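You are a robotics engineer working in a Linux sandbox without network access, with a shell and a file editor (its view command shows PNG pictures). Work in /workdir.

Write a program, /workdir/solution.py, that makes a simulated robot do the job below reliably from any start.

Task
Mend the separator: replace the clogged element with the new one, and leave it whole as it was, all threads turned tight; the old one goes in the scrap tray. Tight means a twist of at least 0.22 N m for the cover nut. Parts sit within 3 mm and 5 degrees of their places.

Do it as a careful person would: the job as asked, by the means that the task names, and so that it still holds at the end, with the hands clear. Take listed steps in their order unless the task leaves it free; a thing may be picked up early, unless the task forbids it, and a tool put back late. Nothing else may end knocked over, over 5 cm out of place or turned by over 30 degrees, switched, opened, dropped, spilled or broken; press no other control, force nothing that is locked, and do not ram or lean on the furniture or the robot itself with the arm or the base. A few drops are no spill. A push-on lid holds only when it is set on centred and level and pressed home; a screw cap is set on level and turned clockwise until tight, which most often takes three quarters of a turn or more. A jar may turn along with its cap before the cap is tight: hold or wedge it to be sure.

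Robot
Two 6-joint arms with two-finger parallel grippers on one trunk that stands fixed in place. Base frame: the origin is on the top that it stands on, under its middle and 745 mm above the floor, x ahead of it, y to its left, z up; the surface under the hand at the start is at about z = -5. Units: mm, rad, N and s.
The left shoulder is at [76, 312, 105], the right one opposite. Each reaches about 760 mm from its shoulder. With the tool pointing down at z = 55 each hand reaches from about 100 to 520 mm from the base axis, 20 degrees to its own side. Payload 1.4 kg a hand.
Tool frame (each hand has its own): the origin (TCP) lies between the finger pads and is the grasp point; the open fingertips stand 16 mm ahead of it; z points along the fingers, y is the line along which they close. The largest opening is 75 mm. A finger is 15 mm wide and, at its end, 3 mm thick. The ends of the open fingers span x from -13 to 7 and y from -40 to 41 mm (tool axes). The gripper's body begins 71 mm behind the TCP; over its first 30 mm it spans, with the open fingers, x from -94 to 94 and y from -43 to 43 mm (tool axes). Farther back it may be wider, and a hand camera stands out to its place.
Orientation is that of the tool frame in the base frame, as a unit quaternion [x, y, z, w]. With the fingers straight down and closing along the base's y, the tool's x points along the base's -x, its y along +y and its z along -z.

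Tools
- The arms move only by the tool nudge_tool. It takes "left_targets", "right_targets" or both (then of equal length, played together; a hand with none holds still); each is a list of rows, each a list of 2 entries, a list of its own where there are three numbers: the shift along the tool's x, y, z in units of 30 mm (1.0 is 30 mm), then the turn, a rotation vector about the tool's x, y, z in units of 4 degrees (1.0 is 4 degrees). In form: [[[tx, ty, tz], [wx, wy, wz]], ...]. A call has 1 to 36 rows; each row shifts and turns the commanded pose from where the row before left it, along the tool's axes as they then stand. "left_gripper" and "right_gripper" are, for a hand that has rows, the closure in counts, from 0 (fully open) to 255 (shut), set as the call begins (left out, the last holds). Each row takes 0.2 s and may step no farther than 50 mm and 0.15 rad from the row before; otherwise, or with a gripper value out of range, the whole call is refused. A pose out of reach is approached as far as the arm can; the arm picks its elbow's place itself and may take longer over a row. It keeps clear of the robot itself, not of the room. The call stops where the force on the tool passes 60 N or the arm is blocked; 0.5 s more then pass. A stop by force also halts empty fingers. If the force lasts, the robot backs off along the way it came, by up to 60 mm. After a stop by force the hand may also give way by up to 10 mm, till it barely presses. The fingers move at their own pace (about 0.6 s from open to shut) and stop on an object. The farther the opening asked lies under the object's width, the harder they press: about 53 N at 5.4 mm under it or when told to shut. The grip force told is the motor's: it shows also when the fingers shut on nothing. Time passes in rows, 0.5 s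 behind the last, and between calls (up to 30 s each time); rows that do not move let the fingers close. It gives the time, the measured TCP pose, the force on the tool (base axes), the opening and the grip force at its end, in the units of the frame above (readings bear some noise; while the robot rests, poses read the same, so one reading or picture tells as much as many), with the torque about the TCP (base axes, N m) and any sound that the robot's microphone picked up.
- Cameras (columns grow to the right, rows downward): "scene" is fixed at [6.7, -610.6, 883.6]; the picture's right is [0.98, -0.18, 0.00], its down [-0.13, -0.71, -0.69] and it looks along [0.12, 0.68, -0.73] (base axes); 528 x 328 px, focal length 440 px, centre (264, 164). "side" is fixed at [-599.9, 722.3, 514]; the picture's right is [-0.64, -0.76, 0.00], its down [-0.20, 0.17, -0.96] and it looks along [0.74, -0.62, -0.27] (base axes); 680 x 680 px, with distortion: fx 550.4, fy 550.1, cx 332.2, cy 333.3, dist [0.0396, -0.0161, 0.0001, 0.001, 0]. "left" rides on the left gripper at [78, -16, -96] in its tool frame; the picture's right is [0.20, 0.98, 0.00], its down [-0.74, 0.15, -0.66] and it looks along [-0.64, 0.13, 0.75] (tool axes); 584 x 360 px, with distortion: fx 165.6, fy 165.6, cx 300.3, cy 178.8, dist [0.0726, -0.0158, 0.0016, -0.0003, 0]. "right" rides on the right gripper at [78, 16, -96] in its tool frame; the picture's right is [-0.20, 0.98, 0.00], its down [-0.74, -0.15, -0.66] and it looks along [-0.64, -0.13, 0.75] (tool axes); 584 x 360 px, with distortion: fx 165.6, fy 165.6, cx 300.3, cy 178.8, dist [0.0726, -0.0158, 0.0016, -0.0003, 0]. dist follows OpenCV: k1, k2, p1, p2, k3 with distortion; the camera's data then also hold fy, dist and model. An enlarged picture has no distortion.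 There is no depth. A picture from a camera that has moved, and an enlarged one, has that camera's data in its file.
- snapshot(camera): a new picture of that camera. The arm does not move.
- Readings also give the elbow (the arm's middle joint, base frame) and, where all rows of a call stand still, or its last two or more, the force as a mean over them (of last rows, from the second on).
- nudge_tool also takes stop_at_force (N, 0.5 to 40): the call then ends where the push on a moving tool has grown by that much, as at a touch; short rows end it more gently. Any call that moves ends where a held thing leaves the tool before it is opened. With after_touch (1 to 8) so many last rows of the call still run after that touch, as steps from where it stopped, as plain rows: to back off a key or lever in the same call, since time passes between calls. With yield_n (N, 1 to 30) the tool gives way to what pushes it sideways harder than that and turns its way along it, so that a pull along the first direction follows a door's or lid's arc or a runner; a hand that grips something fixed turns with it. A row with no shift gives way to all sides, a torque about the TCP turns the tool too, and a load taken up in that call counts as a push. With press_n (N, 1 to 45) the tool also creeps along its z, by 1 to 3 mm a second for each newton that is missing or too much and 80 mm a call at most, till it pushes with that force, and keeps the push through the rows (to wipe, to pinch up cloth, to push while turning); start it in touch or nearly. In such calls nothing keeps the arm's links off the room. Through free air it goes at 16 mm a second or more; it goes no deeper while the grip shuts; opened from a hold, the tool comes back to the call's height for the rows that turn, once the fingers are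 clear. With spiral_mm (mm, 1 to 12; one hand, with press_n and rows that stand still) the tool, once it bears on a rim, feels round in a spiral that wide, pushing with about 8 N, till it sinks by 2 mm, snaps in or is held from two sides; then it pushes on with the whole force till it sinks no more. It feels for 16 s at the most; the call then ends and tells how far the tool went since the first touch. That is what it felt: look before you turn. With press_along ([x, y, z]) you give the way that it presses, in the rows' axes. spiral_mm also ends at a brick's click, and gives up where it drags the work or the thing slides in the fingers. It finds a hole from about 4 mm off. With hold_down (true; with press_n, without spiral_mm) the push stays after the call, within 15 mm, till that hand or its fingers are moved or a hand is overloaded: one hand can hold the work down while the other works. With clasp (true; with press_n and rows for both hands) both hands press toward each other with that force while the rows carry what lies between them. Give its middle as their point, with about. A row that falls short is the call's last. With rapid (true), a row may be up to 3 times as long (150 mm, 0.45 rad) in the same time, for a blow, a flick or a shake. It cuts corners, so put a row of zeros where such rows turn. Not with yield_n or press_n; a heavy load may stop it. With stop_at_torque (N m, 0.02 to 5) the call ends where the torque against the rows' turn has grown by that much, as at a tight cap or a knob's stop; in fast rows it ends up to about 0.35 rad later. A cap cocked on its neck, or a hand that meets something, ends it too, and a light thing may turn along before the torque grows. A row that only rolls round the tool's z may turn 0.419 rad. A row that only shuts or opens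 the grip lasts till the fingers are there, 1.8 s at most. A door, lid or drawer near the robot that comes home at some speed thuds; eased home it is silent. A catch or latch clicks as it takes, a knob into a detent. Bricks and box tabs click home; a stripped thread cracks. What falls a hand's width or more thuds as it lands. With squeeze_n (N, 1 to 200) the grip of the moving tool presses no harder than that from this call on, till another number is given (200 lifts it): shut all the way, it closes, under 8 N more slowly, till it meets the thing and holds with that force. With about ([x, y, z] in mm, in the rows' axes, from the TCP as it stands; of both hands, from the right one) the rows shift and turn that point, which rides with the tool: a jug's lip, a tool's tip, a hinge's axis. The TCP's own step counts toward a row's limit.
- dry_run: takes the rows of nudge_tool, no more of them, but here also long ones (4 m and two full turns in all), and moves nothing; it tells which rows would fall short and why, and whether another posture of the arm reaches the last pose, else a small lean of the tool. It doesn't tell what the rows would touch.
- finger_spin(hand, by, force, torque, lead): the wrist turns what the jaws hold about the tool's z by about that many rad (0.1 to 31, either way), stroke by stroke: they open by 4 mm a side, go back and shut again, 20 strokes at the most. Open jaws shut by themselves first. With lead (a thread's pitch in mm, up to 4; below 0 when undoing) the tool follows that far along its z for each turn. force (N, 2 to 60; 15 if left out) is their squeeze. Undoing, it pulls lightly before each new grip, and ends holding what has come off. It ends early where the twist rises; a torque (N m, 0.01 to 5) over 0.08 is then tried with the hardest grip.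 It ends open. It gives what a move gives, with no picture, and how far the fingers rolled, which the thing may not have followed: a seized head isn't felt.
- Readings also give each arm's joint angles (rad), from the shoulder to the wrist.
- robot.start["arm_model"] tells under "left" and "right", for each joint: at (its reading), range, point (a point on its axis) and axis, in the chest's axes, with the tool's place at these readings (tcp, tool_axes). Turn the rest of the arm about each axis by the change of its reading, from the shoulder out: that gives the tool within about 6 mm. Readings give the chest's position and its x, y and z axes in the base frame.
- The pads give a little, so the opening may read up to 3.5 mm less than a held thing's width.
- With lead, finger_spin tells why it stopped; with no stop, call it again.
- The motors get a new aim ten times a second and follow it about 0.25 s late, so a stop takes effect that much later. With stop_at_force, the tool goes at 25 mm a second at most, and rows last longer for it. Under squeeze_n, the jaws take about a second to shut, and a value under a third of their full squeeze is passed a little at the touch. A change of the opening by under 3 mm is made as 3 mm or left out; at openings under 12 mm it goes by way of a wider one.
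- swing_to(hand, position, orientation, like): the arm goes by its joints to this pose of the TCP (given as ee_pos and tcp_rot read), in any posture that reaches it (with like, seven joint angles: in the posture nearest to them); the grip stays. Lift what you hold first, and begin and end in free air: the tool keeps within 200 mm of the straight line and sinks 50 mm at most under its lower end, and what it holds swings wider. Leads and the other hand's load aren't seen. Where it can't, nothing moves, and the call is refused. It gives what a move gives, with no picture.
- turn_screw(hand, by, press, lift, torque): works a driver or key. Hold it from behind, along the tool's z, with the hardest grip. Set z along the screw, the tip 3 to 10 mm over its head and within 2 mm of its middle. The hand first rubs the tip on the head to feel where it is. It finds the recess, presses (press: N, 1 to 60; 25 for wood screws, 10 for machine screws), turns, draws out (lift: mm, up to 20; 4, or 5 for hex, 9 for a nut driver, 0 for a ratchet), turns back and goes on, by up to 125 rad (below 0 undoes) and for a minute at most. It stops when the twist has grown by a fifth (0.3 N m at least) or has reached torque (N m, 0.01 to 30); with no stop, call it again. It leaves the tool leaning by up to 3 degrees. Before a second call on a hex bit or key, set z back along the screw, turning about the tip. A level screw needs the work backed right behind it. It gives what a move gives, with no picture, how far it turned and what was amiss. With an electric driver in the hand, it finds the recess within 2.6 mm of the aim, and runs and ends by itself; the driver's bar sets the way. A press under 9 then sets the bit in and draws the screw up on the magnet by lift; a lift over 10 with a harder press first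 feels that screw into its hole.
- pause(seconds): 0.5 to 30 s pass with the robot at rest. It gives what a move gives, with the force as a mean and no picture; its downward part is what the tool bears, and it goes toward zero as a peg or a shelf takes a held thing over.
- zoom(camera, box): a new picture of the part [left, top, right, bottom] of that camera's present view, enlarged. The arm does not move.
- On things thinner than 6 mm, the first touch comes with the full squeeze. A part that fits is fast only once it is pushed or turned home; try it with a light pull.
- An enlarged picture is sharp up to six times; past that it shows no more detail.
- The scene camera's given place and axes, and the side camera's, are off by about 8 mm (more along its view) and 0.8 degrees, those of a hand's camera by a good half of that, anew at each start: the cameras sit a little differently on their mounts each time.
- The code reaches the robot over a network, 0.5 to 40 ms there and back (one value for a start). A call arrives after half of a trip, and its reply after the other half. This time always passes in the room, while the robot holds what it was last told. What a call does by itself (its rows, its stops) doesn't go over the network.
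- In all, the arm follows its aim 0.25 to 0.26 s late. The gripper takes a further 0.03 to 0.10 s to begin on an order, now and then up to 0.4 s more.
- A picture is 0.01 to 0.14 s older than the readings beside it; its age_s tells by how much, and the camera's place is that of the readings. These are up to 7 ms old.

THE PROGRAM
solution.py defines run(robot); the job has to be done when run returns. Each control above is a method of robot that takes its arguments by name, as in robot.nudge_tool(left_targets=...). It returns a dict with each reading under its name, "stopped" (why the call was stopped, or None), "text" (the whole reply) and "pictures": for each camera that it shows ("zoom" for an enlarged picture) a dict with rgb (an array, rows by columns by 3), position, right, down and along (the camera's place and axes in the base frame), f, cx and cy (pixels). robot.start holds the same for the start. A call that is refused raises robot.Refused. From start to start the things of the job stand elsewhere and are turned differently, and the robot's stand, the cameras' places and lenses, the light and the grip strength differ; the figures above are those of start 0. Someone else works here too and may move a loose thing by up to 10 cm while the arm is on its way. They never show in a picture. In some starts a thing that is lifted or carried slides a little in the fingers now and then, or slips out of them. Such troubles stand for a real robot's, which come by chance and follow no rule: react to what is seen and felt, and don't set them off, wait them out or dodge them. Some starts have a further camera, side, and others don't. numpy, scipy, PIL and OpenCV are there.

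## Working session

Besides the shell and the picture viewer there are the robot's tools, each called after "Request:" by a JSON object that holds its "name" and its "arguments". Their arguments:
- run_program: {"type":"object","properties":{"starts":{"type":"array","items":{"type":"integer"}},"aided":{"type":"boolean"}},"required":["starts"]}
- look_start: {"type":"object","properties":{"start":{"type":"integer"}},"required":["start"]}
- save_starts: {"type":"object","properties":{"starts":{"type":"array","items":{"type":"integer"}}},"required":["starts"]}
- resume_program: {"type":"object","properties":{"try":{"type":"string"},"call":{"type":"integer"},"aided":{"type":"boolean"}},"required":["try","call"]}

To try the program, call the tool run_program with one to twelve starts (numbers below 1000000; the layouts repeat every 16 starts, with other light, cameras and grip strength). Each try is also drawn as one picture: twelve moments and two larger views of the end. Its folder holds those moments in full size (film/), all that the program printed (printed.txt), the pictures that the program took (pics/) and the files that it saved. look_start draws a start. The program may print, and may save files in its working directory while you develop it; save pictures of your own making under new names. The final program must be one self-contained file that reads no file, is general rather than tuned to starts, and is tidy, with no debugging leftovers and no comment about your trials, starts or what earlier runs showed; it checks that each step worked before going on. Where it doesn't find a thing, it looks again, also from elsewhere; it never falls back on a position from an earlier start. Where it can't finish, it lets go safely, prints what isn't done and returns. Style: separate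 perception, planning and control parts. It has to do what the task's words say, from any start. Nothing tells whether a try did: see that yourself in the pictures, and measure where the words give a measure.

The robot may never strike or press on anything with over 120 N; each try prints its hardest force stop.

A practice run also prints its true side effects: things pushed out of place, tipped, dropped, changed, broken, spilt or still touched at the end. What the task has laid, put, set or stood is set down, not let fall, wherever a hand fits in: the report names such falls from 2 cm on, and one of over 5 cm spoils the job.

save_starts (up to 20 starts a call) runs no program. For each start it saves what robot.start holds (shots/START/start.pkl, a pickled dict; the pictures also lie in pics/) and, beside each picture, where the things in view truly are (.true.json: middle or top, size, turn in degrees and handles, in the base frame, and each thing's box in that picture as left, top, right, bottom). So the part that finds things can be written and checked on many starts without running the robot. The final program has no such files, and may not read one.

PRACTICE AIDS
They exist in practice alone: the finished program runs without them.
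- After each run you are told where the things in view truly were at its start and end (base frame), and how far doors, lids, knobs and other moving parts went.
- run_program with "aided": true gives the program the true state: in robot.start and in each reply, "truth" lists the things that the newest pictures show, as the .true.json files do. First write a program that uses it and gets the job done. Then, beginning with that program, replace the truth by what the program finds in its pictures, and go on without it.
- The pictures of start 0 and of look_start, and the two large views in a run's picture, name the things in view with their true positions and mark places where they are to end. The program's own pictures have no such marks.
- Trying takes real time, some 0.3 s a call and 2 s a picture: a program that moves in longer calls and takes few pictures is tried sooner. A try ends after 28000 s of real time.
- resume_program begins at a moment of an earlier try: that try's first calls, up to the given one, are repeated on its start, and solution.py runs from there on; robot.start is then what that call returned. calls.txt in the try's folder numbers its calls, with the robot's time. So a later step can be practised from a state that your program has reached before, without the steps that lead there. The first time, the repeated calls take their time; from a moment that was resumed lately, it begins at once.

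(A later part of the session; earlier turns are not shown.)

```bash
cd /workdir; mkdir -p dev v; cat > dev/mont.py <<'E'
import pickle,numpy as np,json,cv2,sys
ims=[]
for i in range(16):
    s=pickle.load(open(f'shots/{i}/start.pkl','rb'))
    im=s['pictures']['scene']['rgb'][:,:,::-1].copy()
    cv2.putText(im,str(i),(5,25),0,0.8,(0,255,255),2)
    ims.append(im)
    t=json.load(open(f'shots/{i}/pics/000_scene.true.json'))
    d={x['name']:x for x in t['things']}
    print(i,'sep',d['filter cover']['centre'],d['filter cover']['yaw'],'nut',d['cover nut']['foot_top_z'][0]-d['filter cover']['foot_top_z'][1],(d['cover nut']['yaw']-d['filter cover']['yaw'])%360,'new',d['new element']['centre'],'tray',d['scrap']['top'],'leaf',d['leaflet']['centre'],d['leaflet']['yaw'])
for k in range(2):
    cv2.imwrite(f'v/m{k}.png',np.vstack([np.hstack(ims[k*8+r*3:k*8+min(r*3+3,8)]+[ims[0]*0]*(r==2)) for r in range(3)]))
E
python3 dev/mont.py
cat > solution.py <<'E'
import numpy as np
def run(robot):
    s=robot.start
    print(dir(robot))
    print(s['truth'])
    for cam in ['scene','side']:
        p=s['pictures'][cam]
        def pr(P):
            d=np.array(P)-p['position']
            return p['cx']+p['f']*(d@p['right'])/(d@p['along']),p['cy']+p['f']*(d@p['down'])/(d@p['along']),p['f']/(d@p['along'])
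        T={t['name']:t for t in s['truth']}
        for n,r in [('leaflet',200),('filter cover',120),('new element',80)]:
            u,v,k=pr(T[n]['centre'])
            try:
                z=robot.zoom(camera=cam,box=[int(u-r*k),int(v-r*k),int(u+r*k),int(v+r*k)])
                print(z['text'],{a:(b.shape if a=='rgb' else b) for a,b in z['pictures']['zoom'].items()},list(z))
            except robot.Refused as e: print(e)
E
```

```text
0 sep [127.0, 111.0, 94.0] -83.0 nut 2.0 269.0 new [28.0, -112.0, 36.0] tray [187.0, -123.0, -1.0] leaf [394.0, 237.0, 127.0] -68.0
1 sep [181.0, 64.0, 91.0] -90.0 nut 0.0 0.0 new [37.0, -106.0, 33.0] tray [212.0, -176.0, -4.0] leaf [456.0, 87.0, 124.0] -85.0
2 sep [236.0, -196.0, 93.0] -47.0 nut 1.0 191.0 new [186.0, -398.0, 35.0] tray [422.0, -350.0, -2.0] leaf [335.0, 66.0, 127.0] -39.0
3 sep [191.0, 119.0, 93.0] -94.0 nut 0.0 0.0 new [51.0, -136.0, 35.0] tray [204.0, -122.0, -2.0] leaf [433.0, 275.0, 127.0] -94.0
4 sep [182.0, 98.0, 96.0] -94.0 nut 1.0 283.0 new [63.0, -80.0, 38.0] tray [193.0, -143.0, 1.0] leaf [489.0, 79.0, 129.0] -89.0
5 sep [178.0, 53.0, 99.0] -86.0 nut 1.0 183.0 new [63.0, -151.0, 41.0] tray [223.0, -185.0, 4.0] leaf [391.0, 144.0, 133.0] -87.0
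6 sep [142.0, 41.0, 95.0] -79.0 nut 1.0 96.0 new [63.0, -140.0, 37.0] tray [217.0, -189.0, 0.0] leaf [388.0, 128.0, 129.0] -73.0
7 sep [198.0, 85.0, 97.0] -95.0 nut 3.0 300.0 new [49.0, -132.0, 39.0] tray [206.0, -156.0, 2.0] leaf [434.0, 96.0, 131.0] -93.0
8 sep [178.0, -41.0, 95.0] -78.0 nut 2.0 134.0 new [46.0, -148.0, 37.0] tray [255.0, -270.0, 0.0] leaf [452.0, 132.0, 129.0] -70.0
9 sep [180.0, 40.0, 95.0] -81.0 nut 1.0 356.0 new [57.0, -117.0, 37.0] tray [248.0, -192.0, 0.0] leaf [446.0, 131.0, 128.0] -68.0
10 sep [145.0, 131.0, 97.0] -82.0 nut 0.0 0.0 new [68.0, -134.0, 39.0] tray [210.0, -103.0, 2.0] leaf [367.0, 373.0, 130.0] -76.0
11 sep [204.0, -165.0, 90.0] -50.0 nut 0.0 0.0 new [239.0, -359.0, 32.0] tray [381.0, -330.0, -5.0] leaf [380.0, 2.0, 124.0] -54.0
12 sep [196.0, 76.0, 95.0] -98.0 nut 3.0 338.0 new [-1.0, -112.0, 37.0] tray [194.0, -166.0, 0.0] leaf [468.0, 61.0, 128.0] -107.0
13 sep [166.0, -26.0, 98.0] -82.0 nut 2.0 331.0 new [25.0, -95.0, 40.0] tray [231.0, -258.0, 3.0] leaf [428.0, 103.0, 132.0] -86.0
14 sep [189.0, 184.0, 93.0] -88.0 nut 1.0 90.0 new [94.0, -60.0, 35.0] tray [227.0, -55.0, -2.0] leaf [428.0, 388.0, 127.0] -76.0
15 sep [180.0, -66.0, 90.0] -89.0 nut 0.0 0.0 new [65.0, -135.0, 32.0] tray [214.0, -306.0, -5.0] leaf [383.0, 168.0, 123.0] -92.0
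```

View /workdir/v/m0.png

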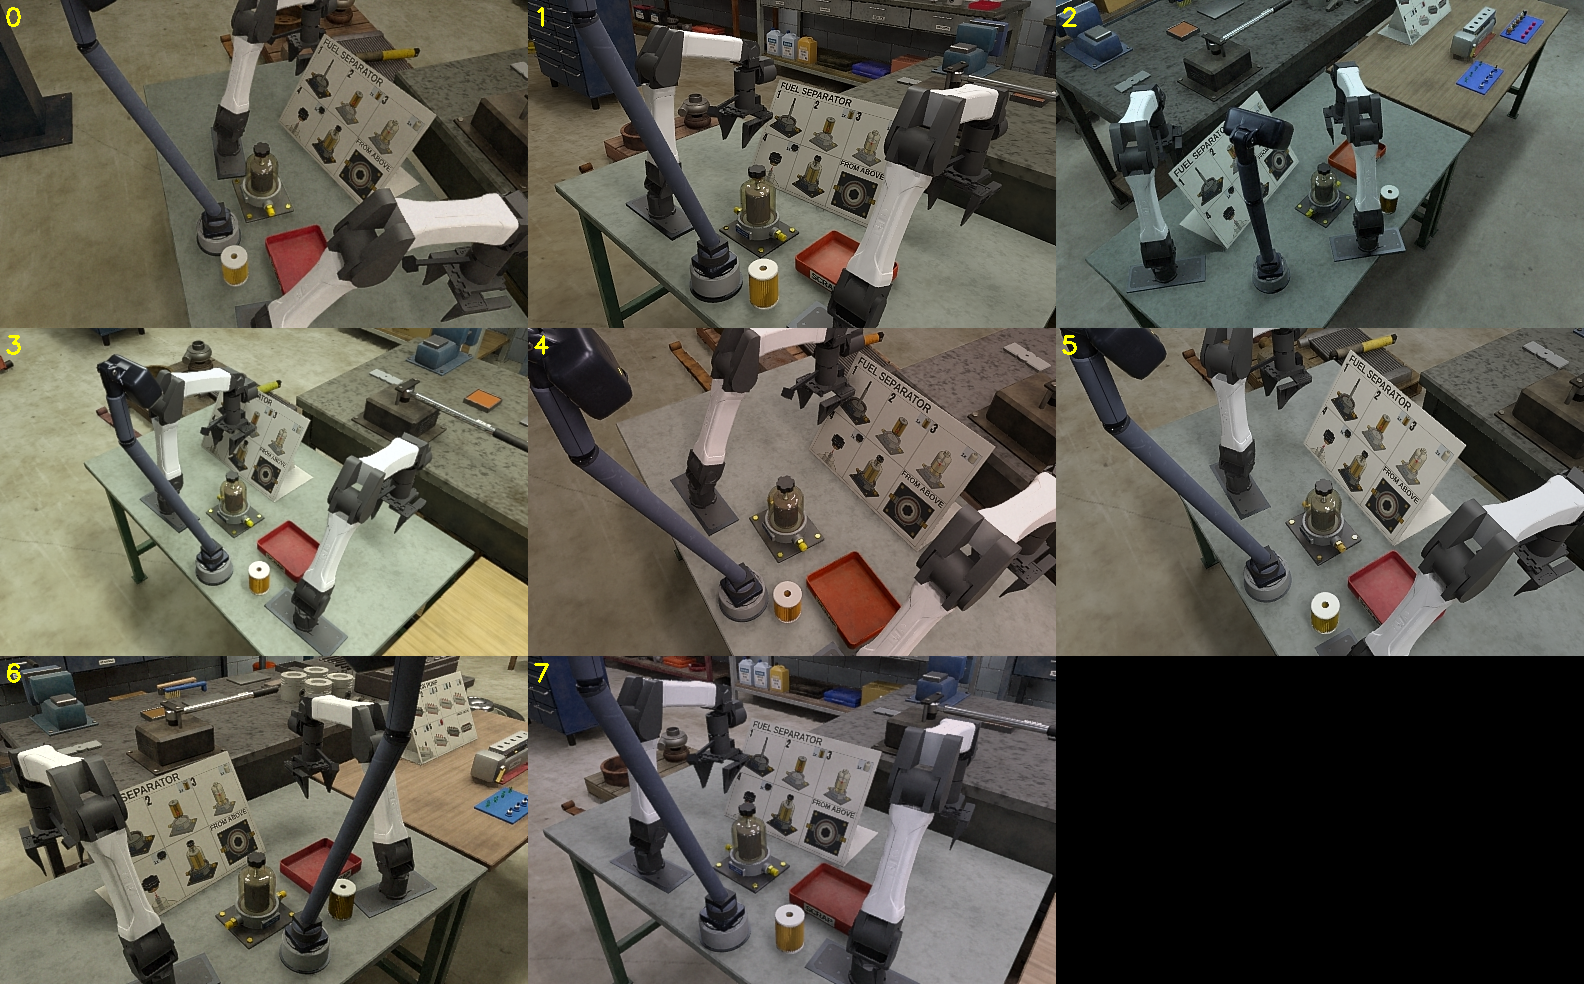

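View /workdir/v/m1.png

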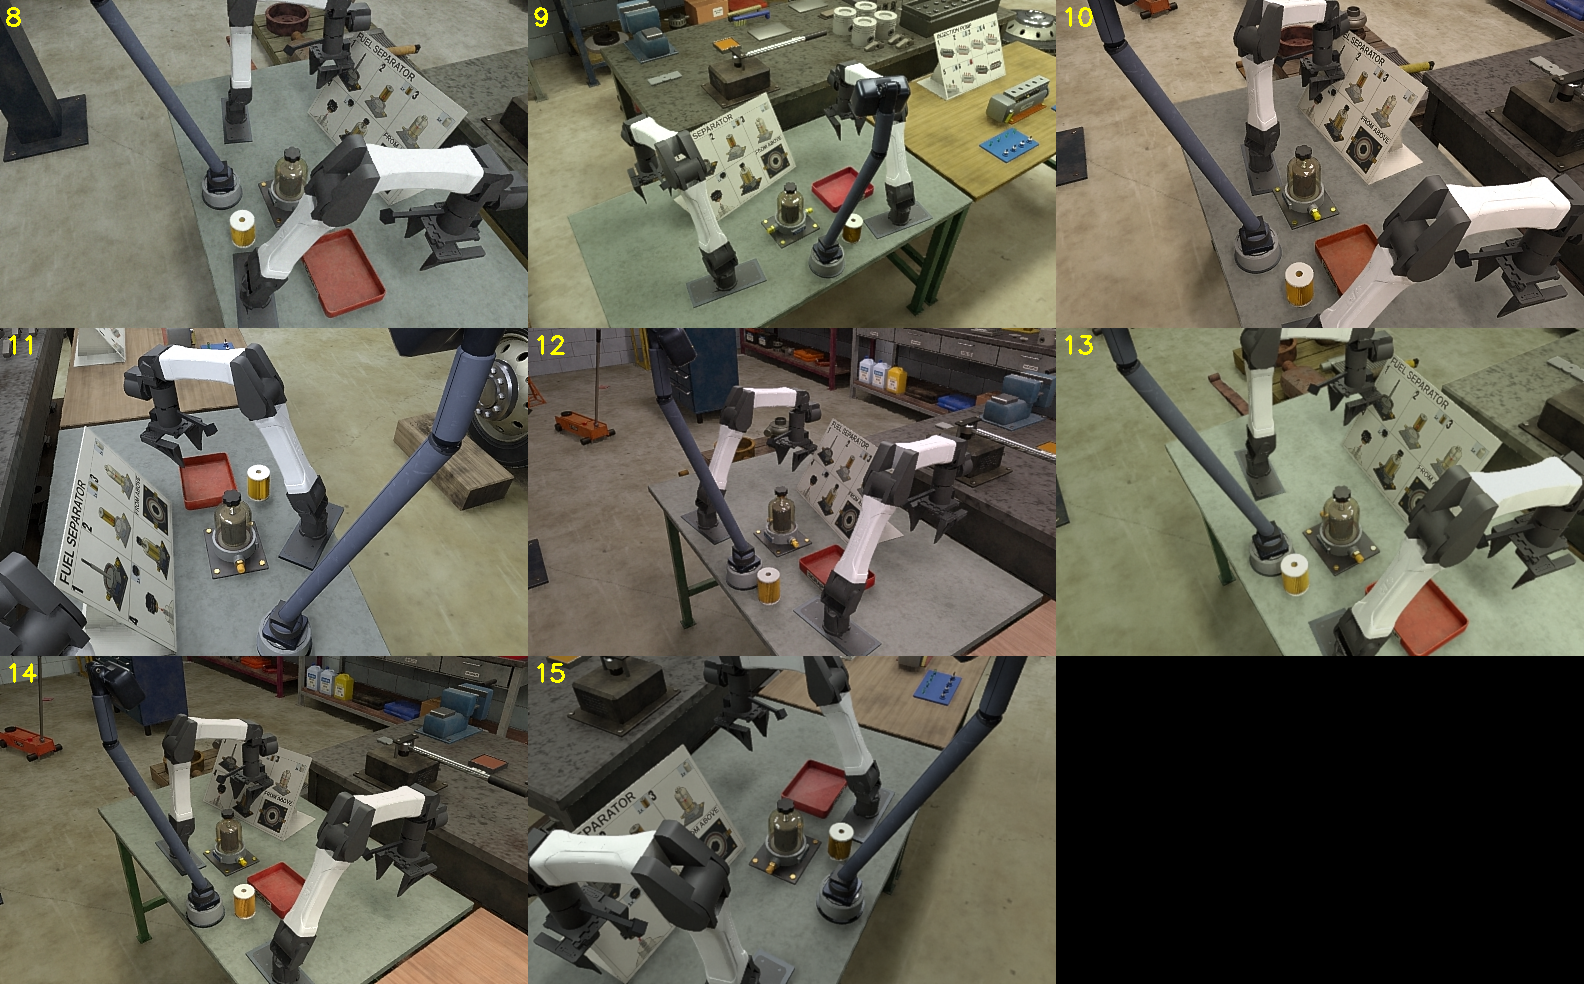

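Request:
{"name": "run_program", "arguments": {"starts": [4], "aided": true}}

```text
start 4: the program ran to its end; ended at 0 s after 6 calls; force stops 0; side effects: none; picture: runs/002_start4/film.png
truly, at the start (base frame, mm): new element middle [63.0, -80.0, 38.0], turned -96.0 degrees; filter cover middle [182.0, 98.0, 96.0], turned -94.0 degrees; cover nut middle [182.0, 98.0, 165.0], turned -171.0 degrees; clogged element middle [182.0, 98.0, 81.0], turned -94.0 degrees; scrap top [193.0, -143.0, 1.0], turned -94.0 degrees; leaflet middle [489.0, 79.0, 129.0], turned -89.0 degrees; scrap tray middle [193.0, -143.0, 14.0], turned -94.0 degrees; click torque wrench handle middle [758.0, -358.0, 292.0], turned to -0.0 degrees (shut 0.0, open 8.0)
truly, at the end (base frame, mm): new element middle [63.0, -80.0, 38.0], turned -96.0 degrees; filter cover middle [182.0, 98.0, 96.0], turned -94.0 degrees; cover nut middle [182.0, 98.0, 165.0], turned -171.0 degrees; clogged element middle [182.0, 98.0, 81.0], turned -94.0 degrees; scrap top [193.0, -143.0, 1.0], turned -94.0 degrees; leaflet middle [489.0, 79.0, 129.0], turned -89.0 degrees; scrap tray middle [193.0, -143.0, 14.0], turned -94.0 degrees; click torque wrench handle middle [758.0, -358.0, 292.0], turned to -0.0 degrees (shut 0.0, open 8.0)
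truly, parts that move: click torque wrench handle turns from 0 (shut) to 8 (open) degrees: -0 at the start, -0 to -0 on the way, -0 at the end
.0, -472.0, 292.0]], 'moves': 'turns', 'axis': [0.0, 0.0, 1.0], 'pivot': [775.0, -148.0, 292.0], 'now': -0.0, 'shut_open': [0.0, 8.0]}]
2.04 times; it has an f, cx and cy of its own {'position': array([-184.1, -430.8,  920.1]), 'right': array([ 0.8238, -0.5669,  0.    ]), 'down': array([-0.4387, -0.6375, -0.6333]), 'along': array([ 0.3591,  0.5217, -0.7739]), 'f': 918.0, 'cx': 47.0, 'cy': 262.8, 'age_s': 0.092, 'rgb': (328, 528, 3)} ['stopped', 'text', '2.04 times; it has an f, cx and cy of its own', 'truth', 'pictures']
3.15 times; it has an f, cx and cy of its own {'position': array([-184.1, -430.8,  920.1]), 'right': array([ 0.8238, -0.5669,  0.    ]), 'down': array([-0.4387, -0.6375, -0.6333]), 'along': array([ 0.3591,  0.5217, -0.7739]), 'f': 1421.1, 'cx': 262.4, 'cy': 132.5, 'age_s': 0.122, 'rgb': (328, 528, 3)} ['stopped', 'text', '3.15 times; it has an f, cx and cy of its own', 'truth', 'pictures']
4.37 times; it has an f, cx and cy of its own {'position': array([-184.1, -430.8,  920.1]), 'right': array([ 0.8238, -0.5669,  0.    ]), 'down': array([-0.4387, -0.6375, -0.6333]), 'along': array([ 0.3591,  0.5217, -0.7739]), 'f': 1970.6, 'cx': 257.4, 'cy': -301.8, 'age_s': 0.075, 'rgb': (328, 528, 3)} ['stopped', 'text', '4.37 times; it has an f, cx and cy of its own', 'truth', 'pictures']
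3.62 times; it has an f, cx and cy of its own {'position': array([ -957.9, -1119.3,   654. ]), 'right': array([ 0.6773, -0.7357,  0.    ]), 'down': array([-0.1902, -0.1751, -0.966 ]), 'along': array([ 0.7107,  0.6543, -0.2586]), 'f': 3318.9, 'cx': 174.6, 'cy': 304.8, 'age_s': 0.07, 'rgb': (680, 680, 3)} ['stopped', 'text', '3.62 times; it has an f, cx and cy of its own', 'truth', 'pictures']
5.40 times; it has an f, cx and cy of its own {'position': array([ -957.9, -1119.3,   654. ]), 'right': array([ 0.6773, -0.7357,  0.    ]), 'down': array([-0.1902, -0.1751, -0.966 ]), 'along': array([ 0.7107,  0.6543, -0.2586]), 'f': 4952.5, 'cx': 691.6, 'cy': 34.0, 'age_s': 0.11, 'rgb': (680, 680, 3)} ['stopped', 'text', '5.40 times; it has an f, cx and cy of its own', 'truth', 'pictures']
7.24 times; it has an f, cx and cy of its own {'position': array([ -957.9, -1119.3,   654. ]), 'right': array([ 0.6773, -0.7357,  0.    ]), 'down': array([-0.1902, -0.1751, -0.966 ]), 'along': array([ 0.7107,  0.6543, -0.2586]), 'f': 6640.7, 'cx': 652.6, 'cy': -583.8, 'age_s': 0.083, 'rgb': (680, 680, 3)} ['stopped', 'text', '7.24 times; it has an f, cx and cy of its own', 'truth', 'pictures']
```

```bash
cd /workdir; ls runs/* runs/002_start4/pics; head -c 900 runs/002_start4/printed.txt; cat runs/002_start4/calls.txt; cat > dev/tile.py <<'E'
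import sys,cv2,numpy as np
out=sys.argv[1]; n=int(sys.argv[2]); sc=float(sys.argv[3])
ims=[cv2.imread(f) for f in sys.argv[4:]]
ims=[cv2.resize(i,None,fx=sc,fy=sc,interpolation=cv2.INTER_CUBIC if sc>1 else cv2.INTER_AREA) for i in ims]
for i,f in zip(ims,sys.argv[4:]): cv2.putText(i,f.split('/')[-1],(3,14),0,0.45,(0,255,255),1)
rows=[]
for r in range(0,len(ims),n):
    row=ims[r:r+n]; h=max(i.shape[0] for i in row)
    rows.append(np.hstack([np.pad(i,((0,h-i.shape[0]),(0,0),(0,0))) for i in row]))
w=max(r.shape[1] for r in rows)
cv2.imwrite(out,np.vstack([np.pad(r,((0,0),(0,w-r.shape[1]),(0,0))) for r in rows]))
E
python3 dev/tile.py v/a.png 3 1 runs/002_start4/pics/*zoom*.png
```

```text
runs/002_start4:
calls.txt
film
film.png
pics
printed.txt
solution.py

runs/002_start4/pics:
000_left.json
000_left.png
000_right.json
000_right.png
000_scene.json
000_scene.png
000_side.json
000_side.png
001_zoom.json
001_zoom.png
002_zoom.json
002_zoom.png
003_zoom.json
003_zoom.png
004_zoom.json
004_zoom.png
005_zoom.json
005_zoom.png
006_zoom.json
006_zoom.png
['Refused', '__class__', '__copy__', '__deepcopy__', '__delattr__', '__dict__', '__dir__', '__doc__', '__eq__', '__firstlineno__', '__format__', '__ge__', '__getattr__', '__getattribute__', '__getstate__', '__gt__', '__hash__', '__init__', '__init_subclass__', '__le__', '__lt__', '__module__', '__ne__', '__new__', '__reduce__', '__reduce_ex__', '__repr__', '__setattr__', '__sizeof__', '__static_attributes__', '__str__', '__subclasshook__', '__weakref__', '_answer', '_n', 'start']
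[{'name': 'new element', 'centre': [63.0, -80.0, 38.0], 'size': [58.0, 57.0, 82.0], 'yaw': -96.0, 'tilt': 0, 'foot_top_z': [-3.0, 79.0]}, {'name': 'filter cover', 'centre': [182.0, 98.0, 96.0], 'size': [84.0, 84.0, 112.0], 'yaw': -94.0, 'tilt': 0, 'foot_top_z': [40.0, 152.0]}, {'name': 'cover nut', 'centre': [182.0, 98.0, 165.0], 'size': [39.0, 39.0, 24.0], 'yaw': -171.0, 'tilt': 0, 'foot_top_z': [153.0, 177.0]}1 0.0 s zoom
2 0.1 s zoom
3 0.1 s zoom
4 0.1 s zoom
5 0.2 s zoom
6 0.2 s zoom
```

View /workdir/v/a.png

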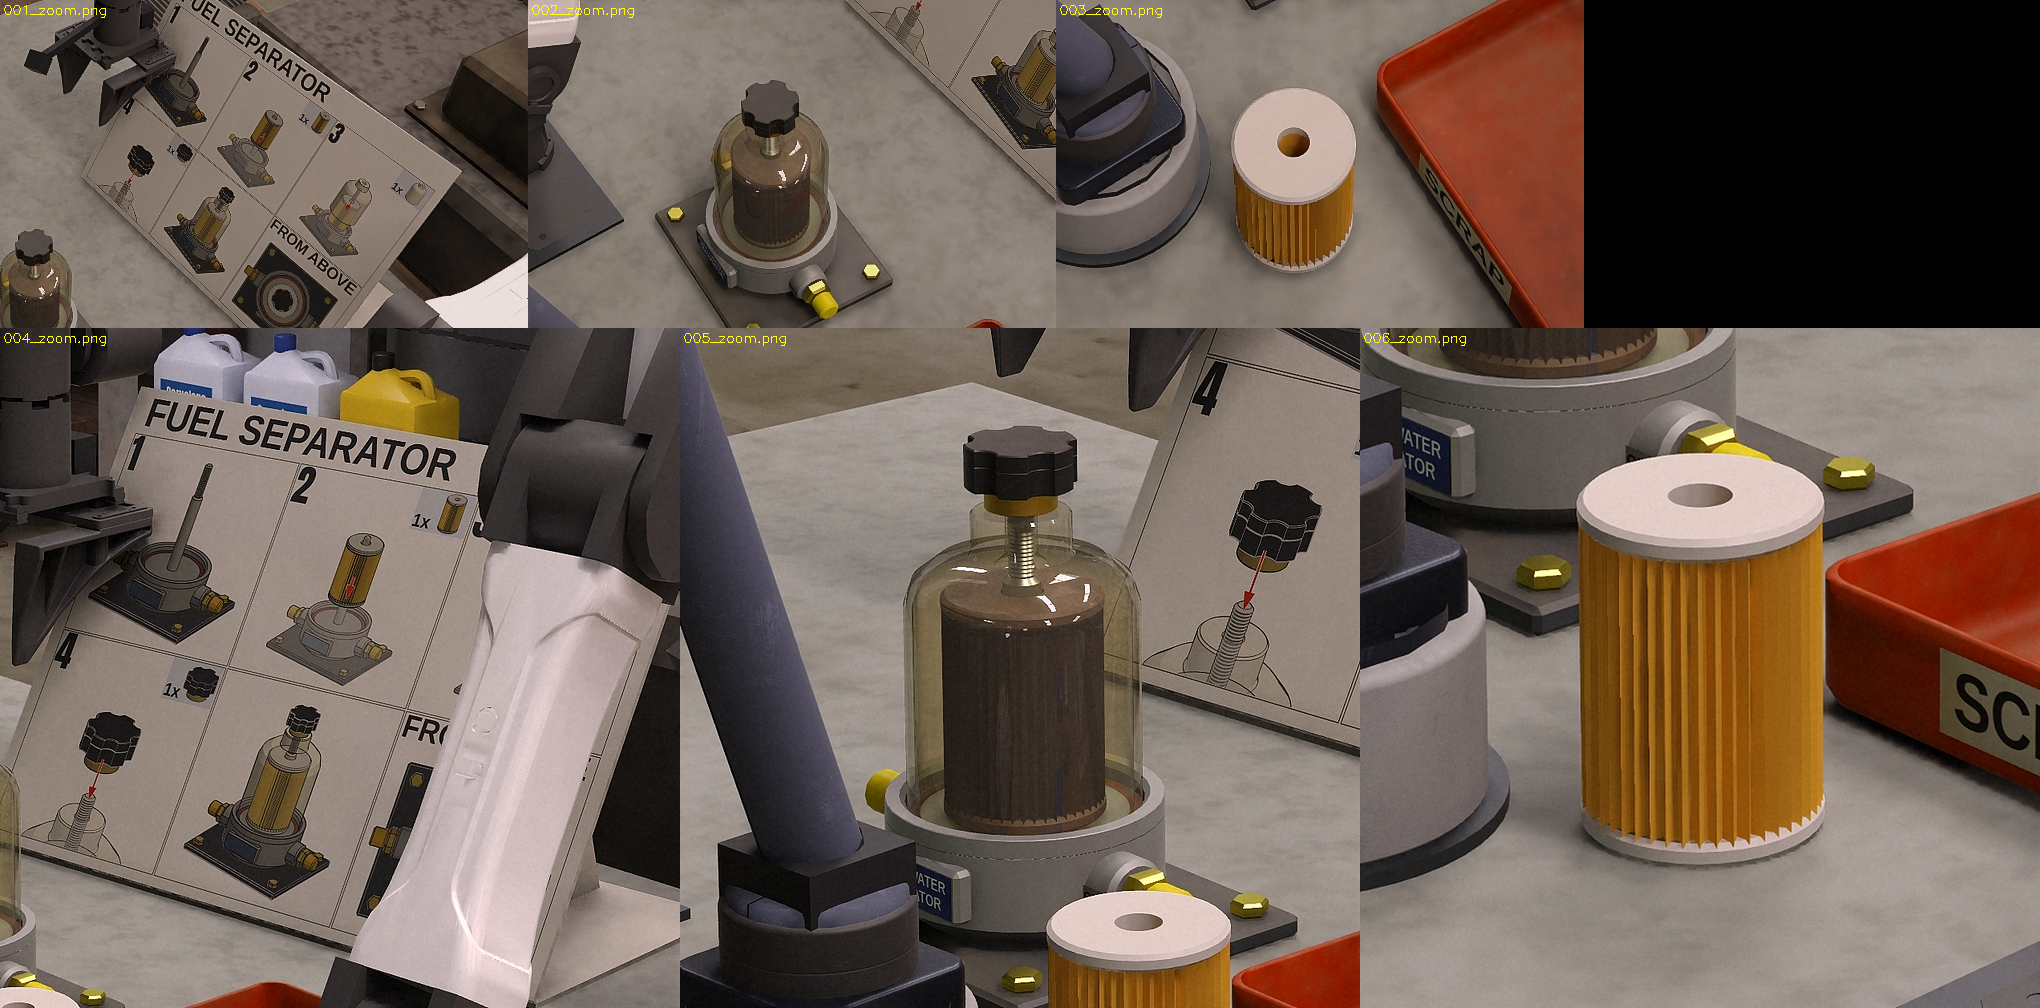

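```bash
cd /workdir; cat > dev/k0.py <<'E'
import pickle,numpy as np
from scipy.spatial.transform import Rotation as Ro
np.set_printoptions(precision=3,suppress=True,linewidth=150)
for st in [0,5]:
  s=pickle.load(open(f'shots/{st}/start.pkl','rb'))
  for h in ['left','right']:
    m=s['arm_model'][h]
    q=np.array([0,0,0,np.pi/2,np.pi/2,np.pi/2,0])
    R=np.eye(3);t=np.zeros(3)
    print(h,s['chest position'])
    for i in range(7):
        if i==2: continue
        a=np.array(m['axis'][i]);a/=np.linalg.norm(a);p=np.array(m['point'][i])
        print(i,R@p+t,R@a)
        Ri=Ro.from_rotvec(a*(q[i]-m['at'][i])).as_matrix()
        t=t+R@(p-Ri@p);R=R@Ri
    print(R@m['tcp']+t, (R@np.array(m['tool_axes']).T).T.ravel())
E
python3 dev/k0.py
cat > solution.py <<'E'
import numpy as np,time
def run(robot):
    s=robot.start
    def show(r,h='right'):
        print(r['clock'],r['stopped'],r[h+'_ee_pos'],r[h+'_tcp_rot'],r[h+'_joint angles'],r[h+'_wrist_force'],r[h+'_ft_torque'],list(r['pictures']))
    Z=[[0,0,0],[0,0,0]]
    r=robot.nudge_tool(right_targets=[Z]); print(r['text']);print(list(r)); show(r)
    r=robot.nudge_tool(right_targets=[Z]); show(r)
    print(robot.dry_run(right_targets=[[[0,0,-1],[0,0,0]]]*5)['text'])
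    r=robot.nudge_tool(right_targets=[[[1,0,0],[0,0,0]]]); show(r)
    r=robot.nudge_tool(right_targets=[Z]); show(r)
    r=robot.nudge_tool(right_targets=[[[-1,0,0],[0,0,0]]]); show(r)
    for ax in range(3):
      print('axis',ax)
      for sg in [1]*6+[-1]*12+[1]*6:
        d=[0,0,0];d[ax]=sg*2/30
        r=robot.nudge_tool(right_targets=[[d,[0,0,0]]]); show(r)
    r=robot.pause(seconds=1); print(r['text'])
E
```

```text
left [-0.0, -0.0, 105.1]
0 [ 60.  300.  -40.9] [ 0.  0. -1.]
1 [ 80.006 299.91    0.   ] [-0.  1.  0.]
3 [ 79.939 300.012 264.061] [-0.  1. -0.]
4 [324.95  300.013 324.046] [-0.  1. -0.]
5 [364.468 300.005 250.035] [1. 0. 0.]
6 [324.95 300.01 214.74] [ 0. -0.  1.]
[280.996 300.013  83.686] [-1. -0. -0.  0.  1.  0. -0.  0. -1.]
right [-0.0, -0.0, 105.1]
0 [  60.  -300.   -40.9] [0. 0. 1.]
1 [  80.    -300.019    0.   ] [0. 1. 0.]
3 [  79.983 -300.015  264.036] [0. 1. 0.]
4 [ 325.017 -300.008  324.053] [ 0.  1. -0.]
5 [ 364.461 -300.028  250.055] [-1.  0. -0.]
6 [ 325.052 -299.986  214.7  ] [ 0. -0. -1.]
[ 281.047 -299.986   83.749] [-1.  0. -0.  0.  1. -0.  0. -0. -1.]
left [-0.1, -0.1, 104.8]
0 [ 60.  300.  -40.9] [ 0.  0. -1.]
1 [ 79.983 299.943   0.   ] [-0.  1.  0.]
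3 [ 79.963 299.967 264.034] [-0.  1. -0.]
4 [324.976 299.955 324.022] [-0.  1. -0.]
5 [364.569 300.026 250.081] [ 1.  0. -0.]
6 [324.983 299.988 214.717] [0. 0. 1.]
[280.956 299.978  83.689] [-1. -0.  0. -0.  1.  0. -0. -0. -1.]
right [-0.1, -0.1, 104.8]
0 [  60.  -300.   -40.9] [0. 0. 1.]
1 [  80.001 -299.94     0.   ] [-0.  1.  0.]
3 [  79.953 -299.955  264.062] [-0.  1.  0.]
4 [ 325.015 -300.01   324.018] [-0.  1.  0.]
5 [ 364.496 -299.977  250.036] [-1. -0.  0.]
6 [ 324.954 -299.95   214.702] [-0.  0. -1.]
[ 280.936 -300.019   83.682] [-1.  0.  0.  0.  1.  0. -0.  0. -1.]
```

Request:
{"name": "run_program", "arguments": {"starts": [4]}}

```text
start 4: the program ran to its end; ended at 58 s after 79 calls; force stops 0; side effects: none; picture: runs/003_start4/film.png
truly, at the start (base frame, mm): new element middle [63.0, -80.0, 38.0], turned -96.0 degrees; filter cover middle [182.0, 98.0, 96.0], turned -94.0 degrees; cover nut middle [182.0, 98.0, 165.0], turned -171.0 degrees; clogged element middle [182.0, 98.0, 81.0], turned -94.0 degrees; scrap top [193.0, -143.0, 1.0], turned -94.0 degrees; leaflet middle [489.0, 79.0, 129.0], turned -89.0 degrees; scrap tray middle [193.0, -143.0, 14.0], turned -94.0 degrees; click torque wrench handle middle [758.0, -358.0, 292.0], turned to -0.0 degrees (shut 0.0, open 8.0)
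truly, at the end (base frame, mm): new element middle [63.0, -80.0, 38.0], turned -96.0 degrees; filter cover middle [182.0, 98.0, 96.0], turned -94.0 degrees; cover nut middle [182.0, 98.0, 165.0], turned -171.0 degrees; clogged element middle [182.0, 98.0, 81.0], turned -94.0 degrees; scrap top [193.0, -143.0, 1.0], turned -94.0 degrees; leaflet middle [489.0, 79.0, 129.0], turned -89.0 degrees; scrap tray middle [193.0, -143.0, 14.0], turned -94.0 degrees; click torque wrench handle middle [758.0, -358.0, 292.0], turned to -0.0 degrees (shut 0.0, open 8.0)
truly, parts that move: click torque wrench handle turns from 0 (shut) to 8 (open) degrees: -0 at the start, -0 to -0 on the way, -0 at the end
0.457, 0.0, 1.286, 1.424, 1.564, 0.005] [-1.4, -1.7, -1.9] [0.04, -0.04, -0.01] []
49.0 None [397.5, -296.7, 121.3] [0.0, 1.0, 0.004, -0.014] [0.007, 0.457, 0.0, 1.281, 1.431, 1.564, 0.005] [1.2, 0.3, -0.6] [-0.02, -0.03, 0.0] []
49.8 None [398.3, -295.8, 124.0] [-0.001, 1.0, 0.004, -0.011] [0.009, 0.457, 0.0, 1.267, 1.44, 1.564, 0.005] [-1.1, -0.4, -1.4] [-0.01, -0.01, -0.05] []
50.5 None [398.6, -295.5, 127.2] [-0.001, 1.0, 0.003, -0.011] [0.009, 0.457, 0.0, 1.255, 1.45, 1.564, 0.007] [-4.1, -0.8, -1.4] [0.02, 0.0, 0.02] []
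51.2 None [397.9, -295.6, 128.6] [-0.001, 1.0, 0.003, -0.012] [0.009, 0.459, 0.0, 1.25, 1.457, 1.564, 0.007] [-10.3, -0.4, -5.6] [0.01, -0.08, 0.0] []
52.0 None [399.1, -296.0, 131.9] [-0.001, 1.0, 0.004, -0.01] [0.007, 0.459, 0.0, 1.232, 1.468, 1.564, 0.007] [-5.0, 0.2, -2.9] [-0.01, -0.07, 0.03] []
52.7 None [398.5, -295.8, 130.4] [-0.001, 1.0, 0.004, -0.01] [0.009, 0.459, 0.0, 1.241, 1.463, 1.564, 0.007] [1.5, 0.6, 2.4] [0.0, 0.04, 0.04] []
53.4 None [398.0, -296.0, 128.6] [-0.001, 1.0, 0.003, -0.013] [0.007, 0.459, 0.0, 1.248, 1.459, 1.564, 0.007] [1.5, -1.2, 1.1] [-0.02, 0.01, -0.05] []
54.1 None [397.1, -296.0, 125.3] [-0.001, 1.0, 0.003, -0.016] [0.007, 0.461, 0.0, 1.262, 1.45, 1.564, 0.007] [-4.5, 0.0, -2.2] [0.02, 0.0, 0.01] []
54.9 None [398.1, -297.2, 124.1] [0.001, 1.0, 0.004, -0.013] [0.003, 0.459, 0.0, 1.267, 1.442, 1.564, 0.005] [9.2, 1.3, 3.3] [0.02, 0.08, -0.03] []
55.6 None [397.3, -295.9, 120.9] [-0.001, 1.0, 0.003, -0.016] [0.009, 0.459, 0.0, 1.279, 1.435, 1.564, 0.007] [2.2, 0.0, 1.0] [0.0, 0.03, 0.0] []
56.3 None [397.4, -296.4, 119.6] [0.0, 1.0, 0.003, -0.016] [0.007, 0.459, 0.0, 1.285, 1.428, 1.564, 0.007] [2.1, 0.9, 1.0] [-0.02, 0.04, -0.03] []
clock: 57.9
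left_ee_pos: [397.5, 296.1, 130.1]
left_tcp_rot: [0.0, 1.0, -0.003, -0.01]
left_wrist_force: [-0.2, 0.0, 0.3]
left_mean force: [0.1, 0.14, 0.04]
left_ft_torque: [0.01, -0.05, 0.03]
left_gripper_width: 75.1
left_grasp_force: 0.1
left_joint angles: [0.007, 0.454, 0.0, 1.248, 1.461, 1.564, 0.009]
left_elbow: [196.0, 298.9, 341.9]
right_ee_pos: [397.3, -296.4, 119.6]
right_tcp_rot: [0.0, 1.0, 0.003, -0.016]
right_wrist_force: [2.2, -0.1, 1.2]
right_mean force: [1.78, 0.13, 0.79]
right_ft_torque: [0.0, 0.04, -0.03]
right_gripper_width: 75.1
right_grasp_force: 0.0
right_joint angles: [0.007, 0.459, 0.0, 1.285, 1.428, 1.564, 0.007]
right_elbow: [196.8, -299.1, 341.9]
chest position: [0.0, -0.1, 105.0]
chest axes: [[1.0, 0.0, 0.0], [0.0, 1.0, 0.0], [0.0, 0.0, 1.0]]
```

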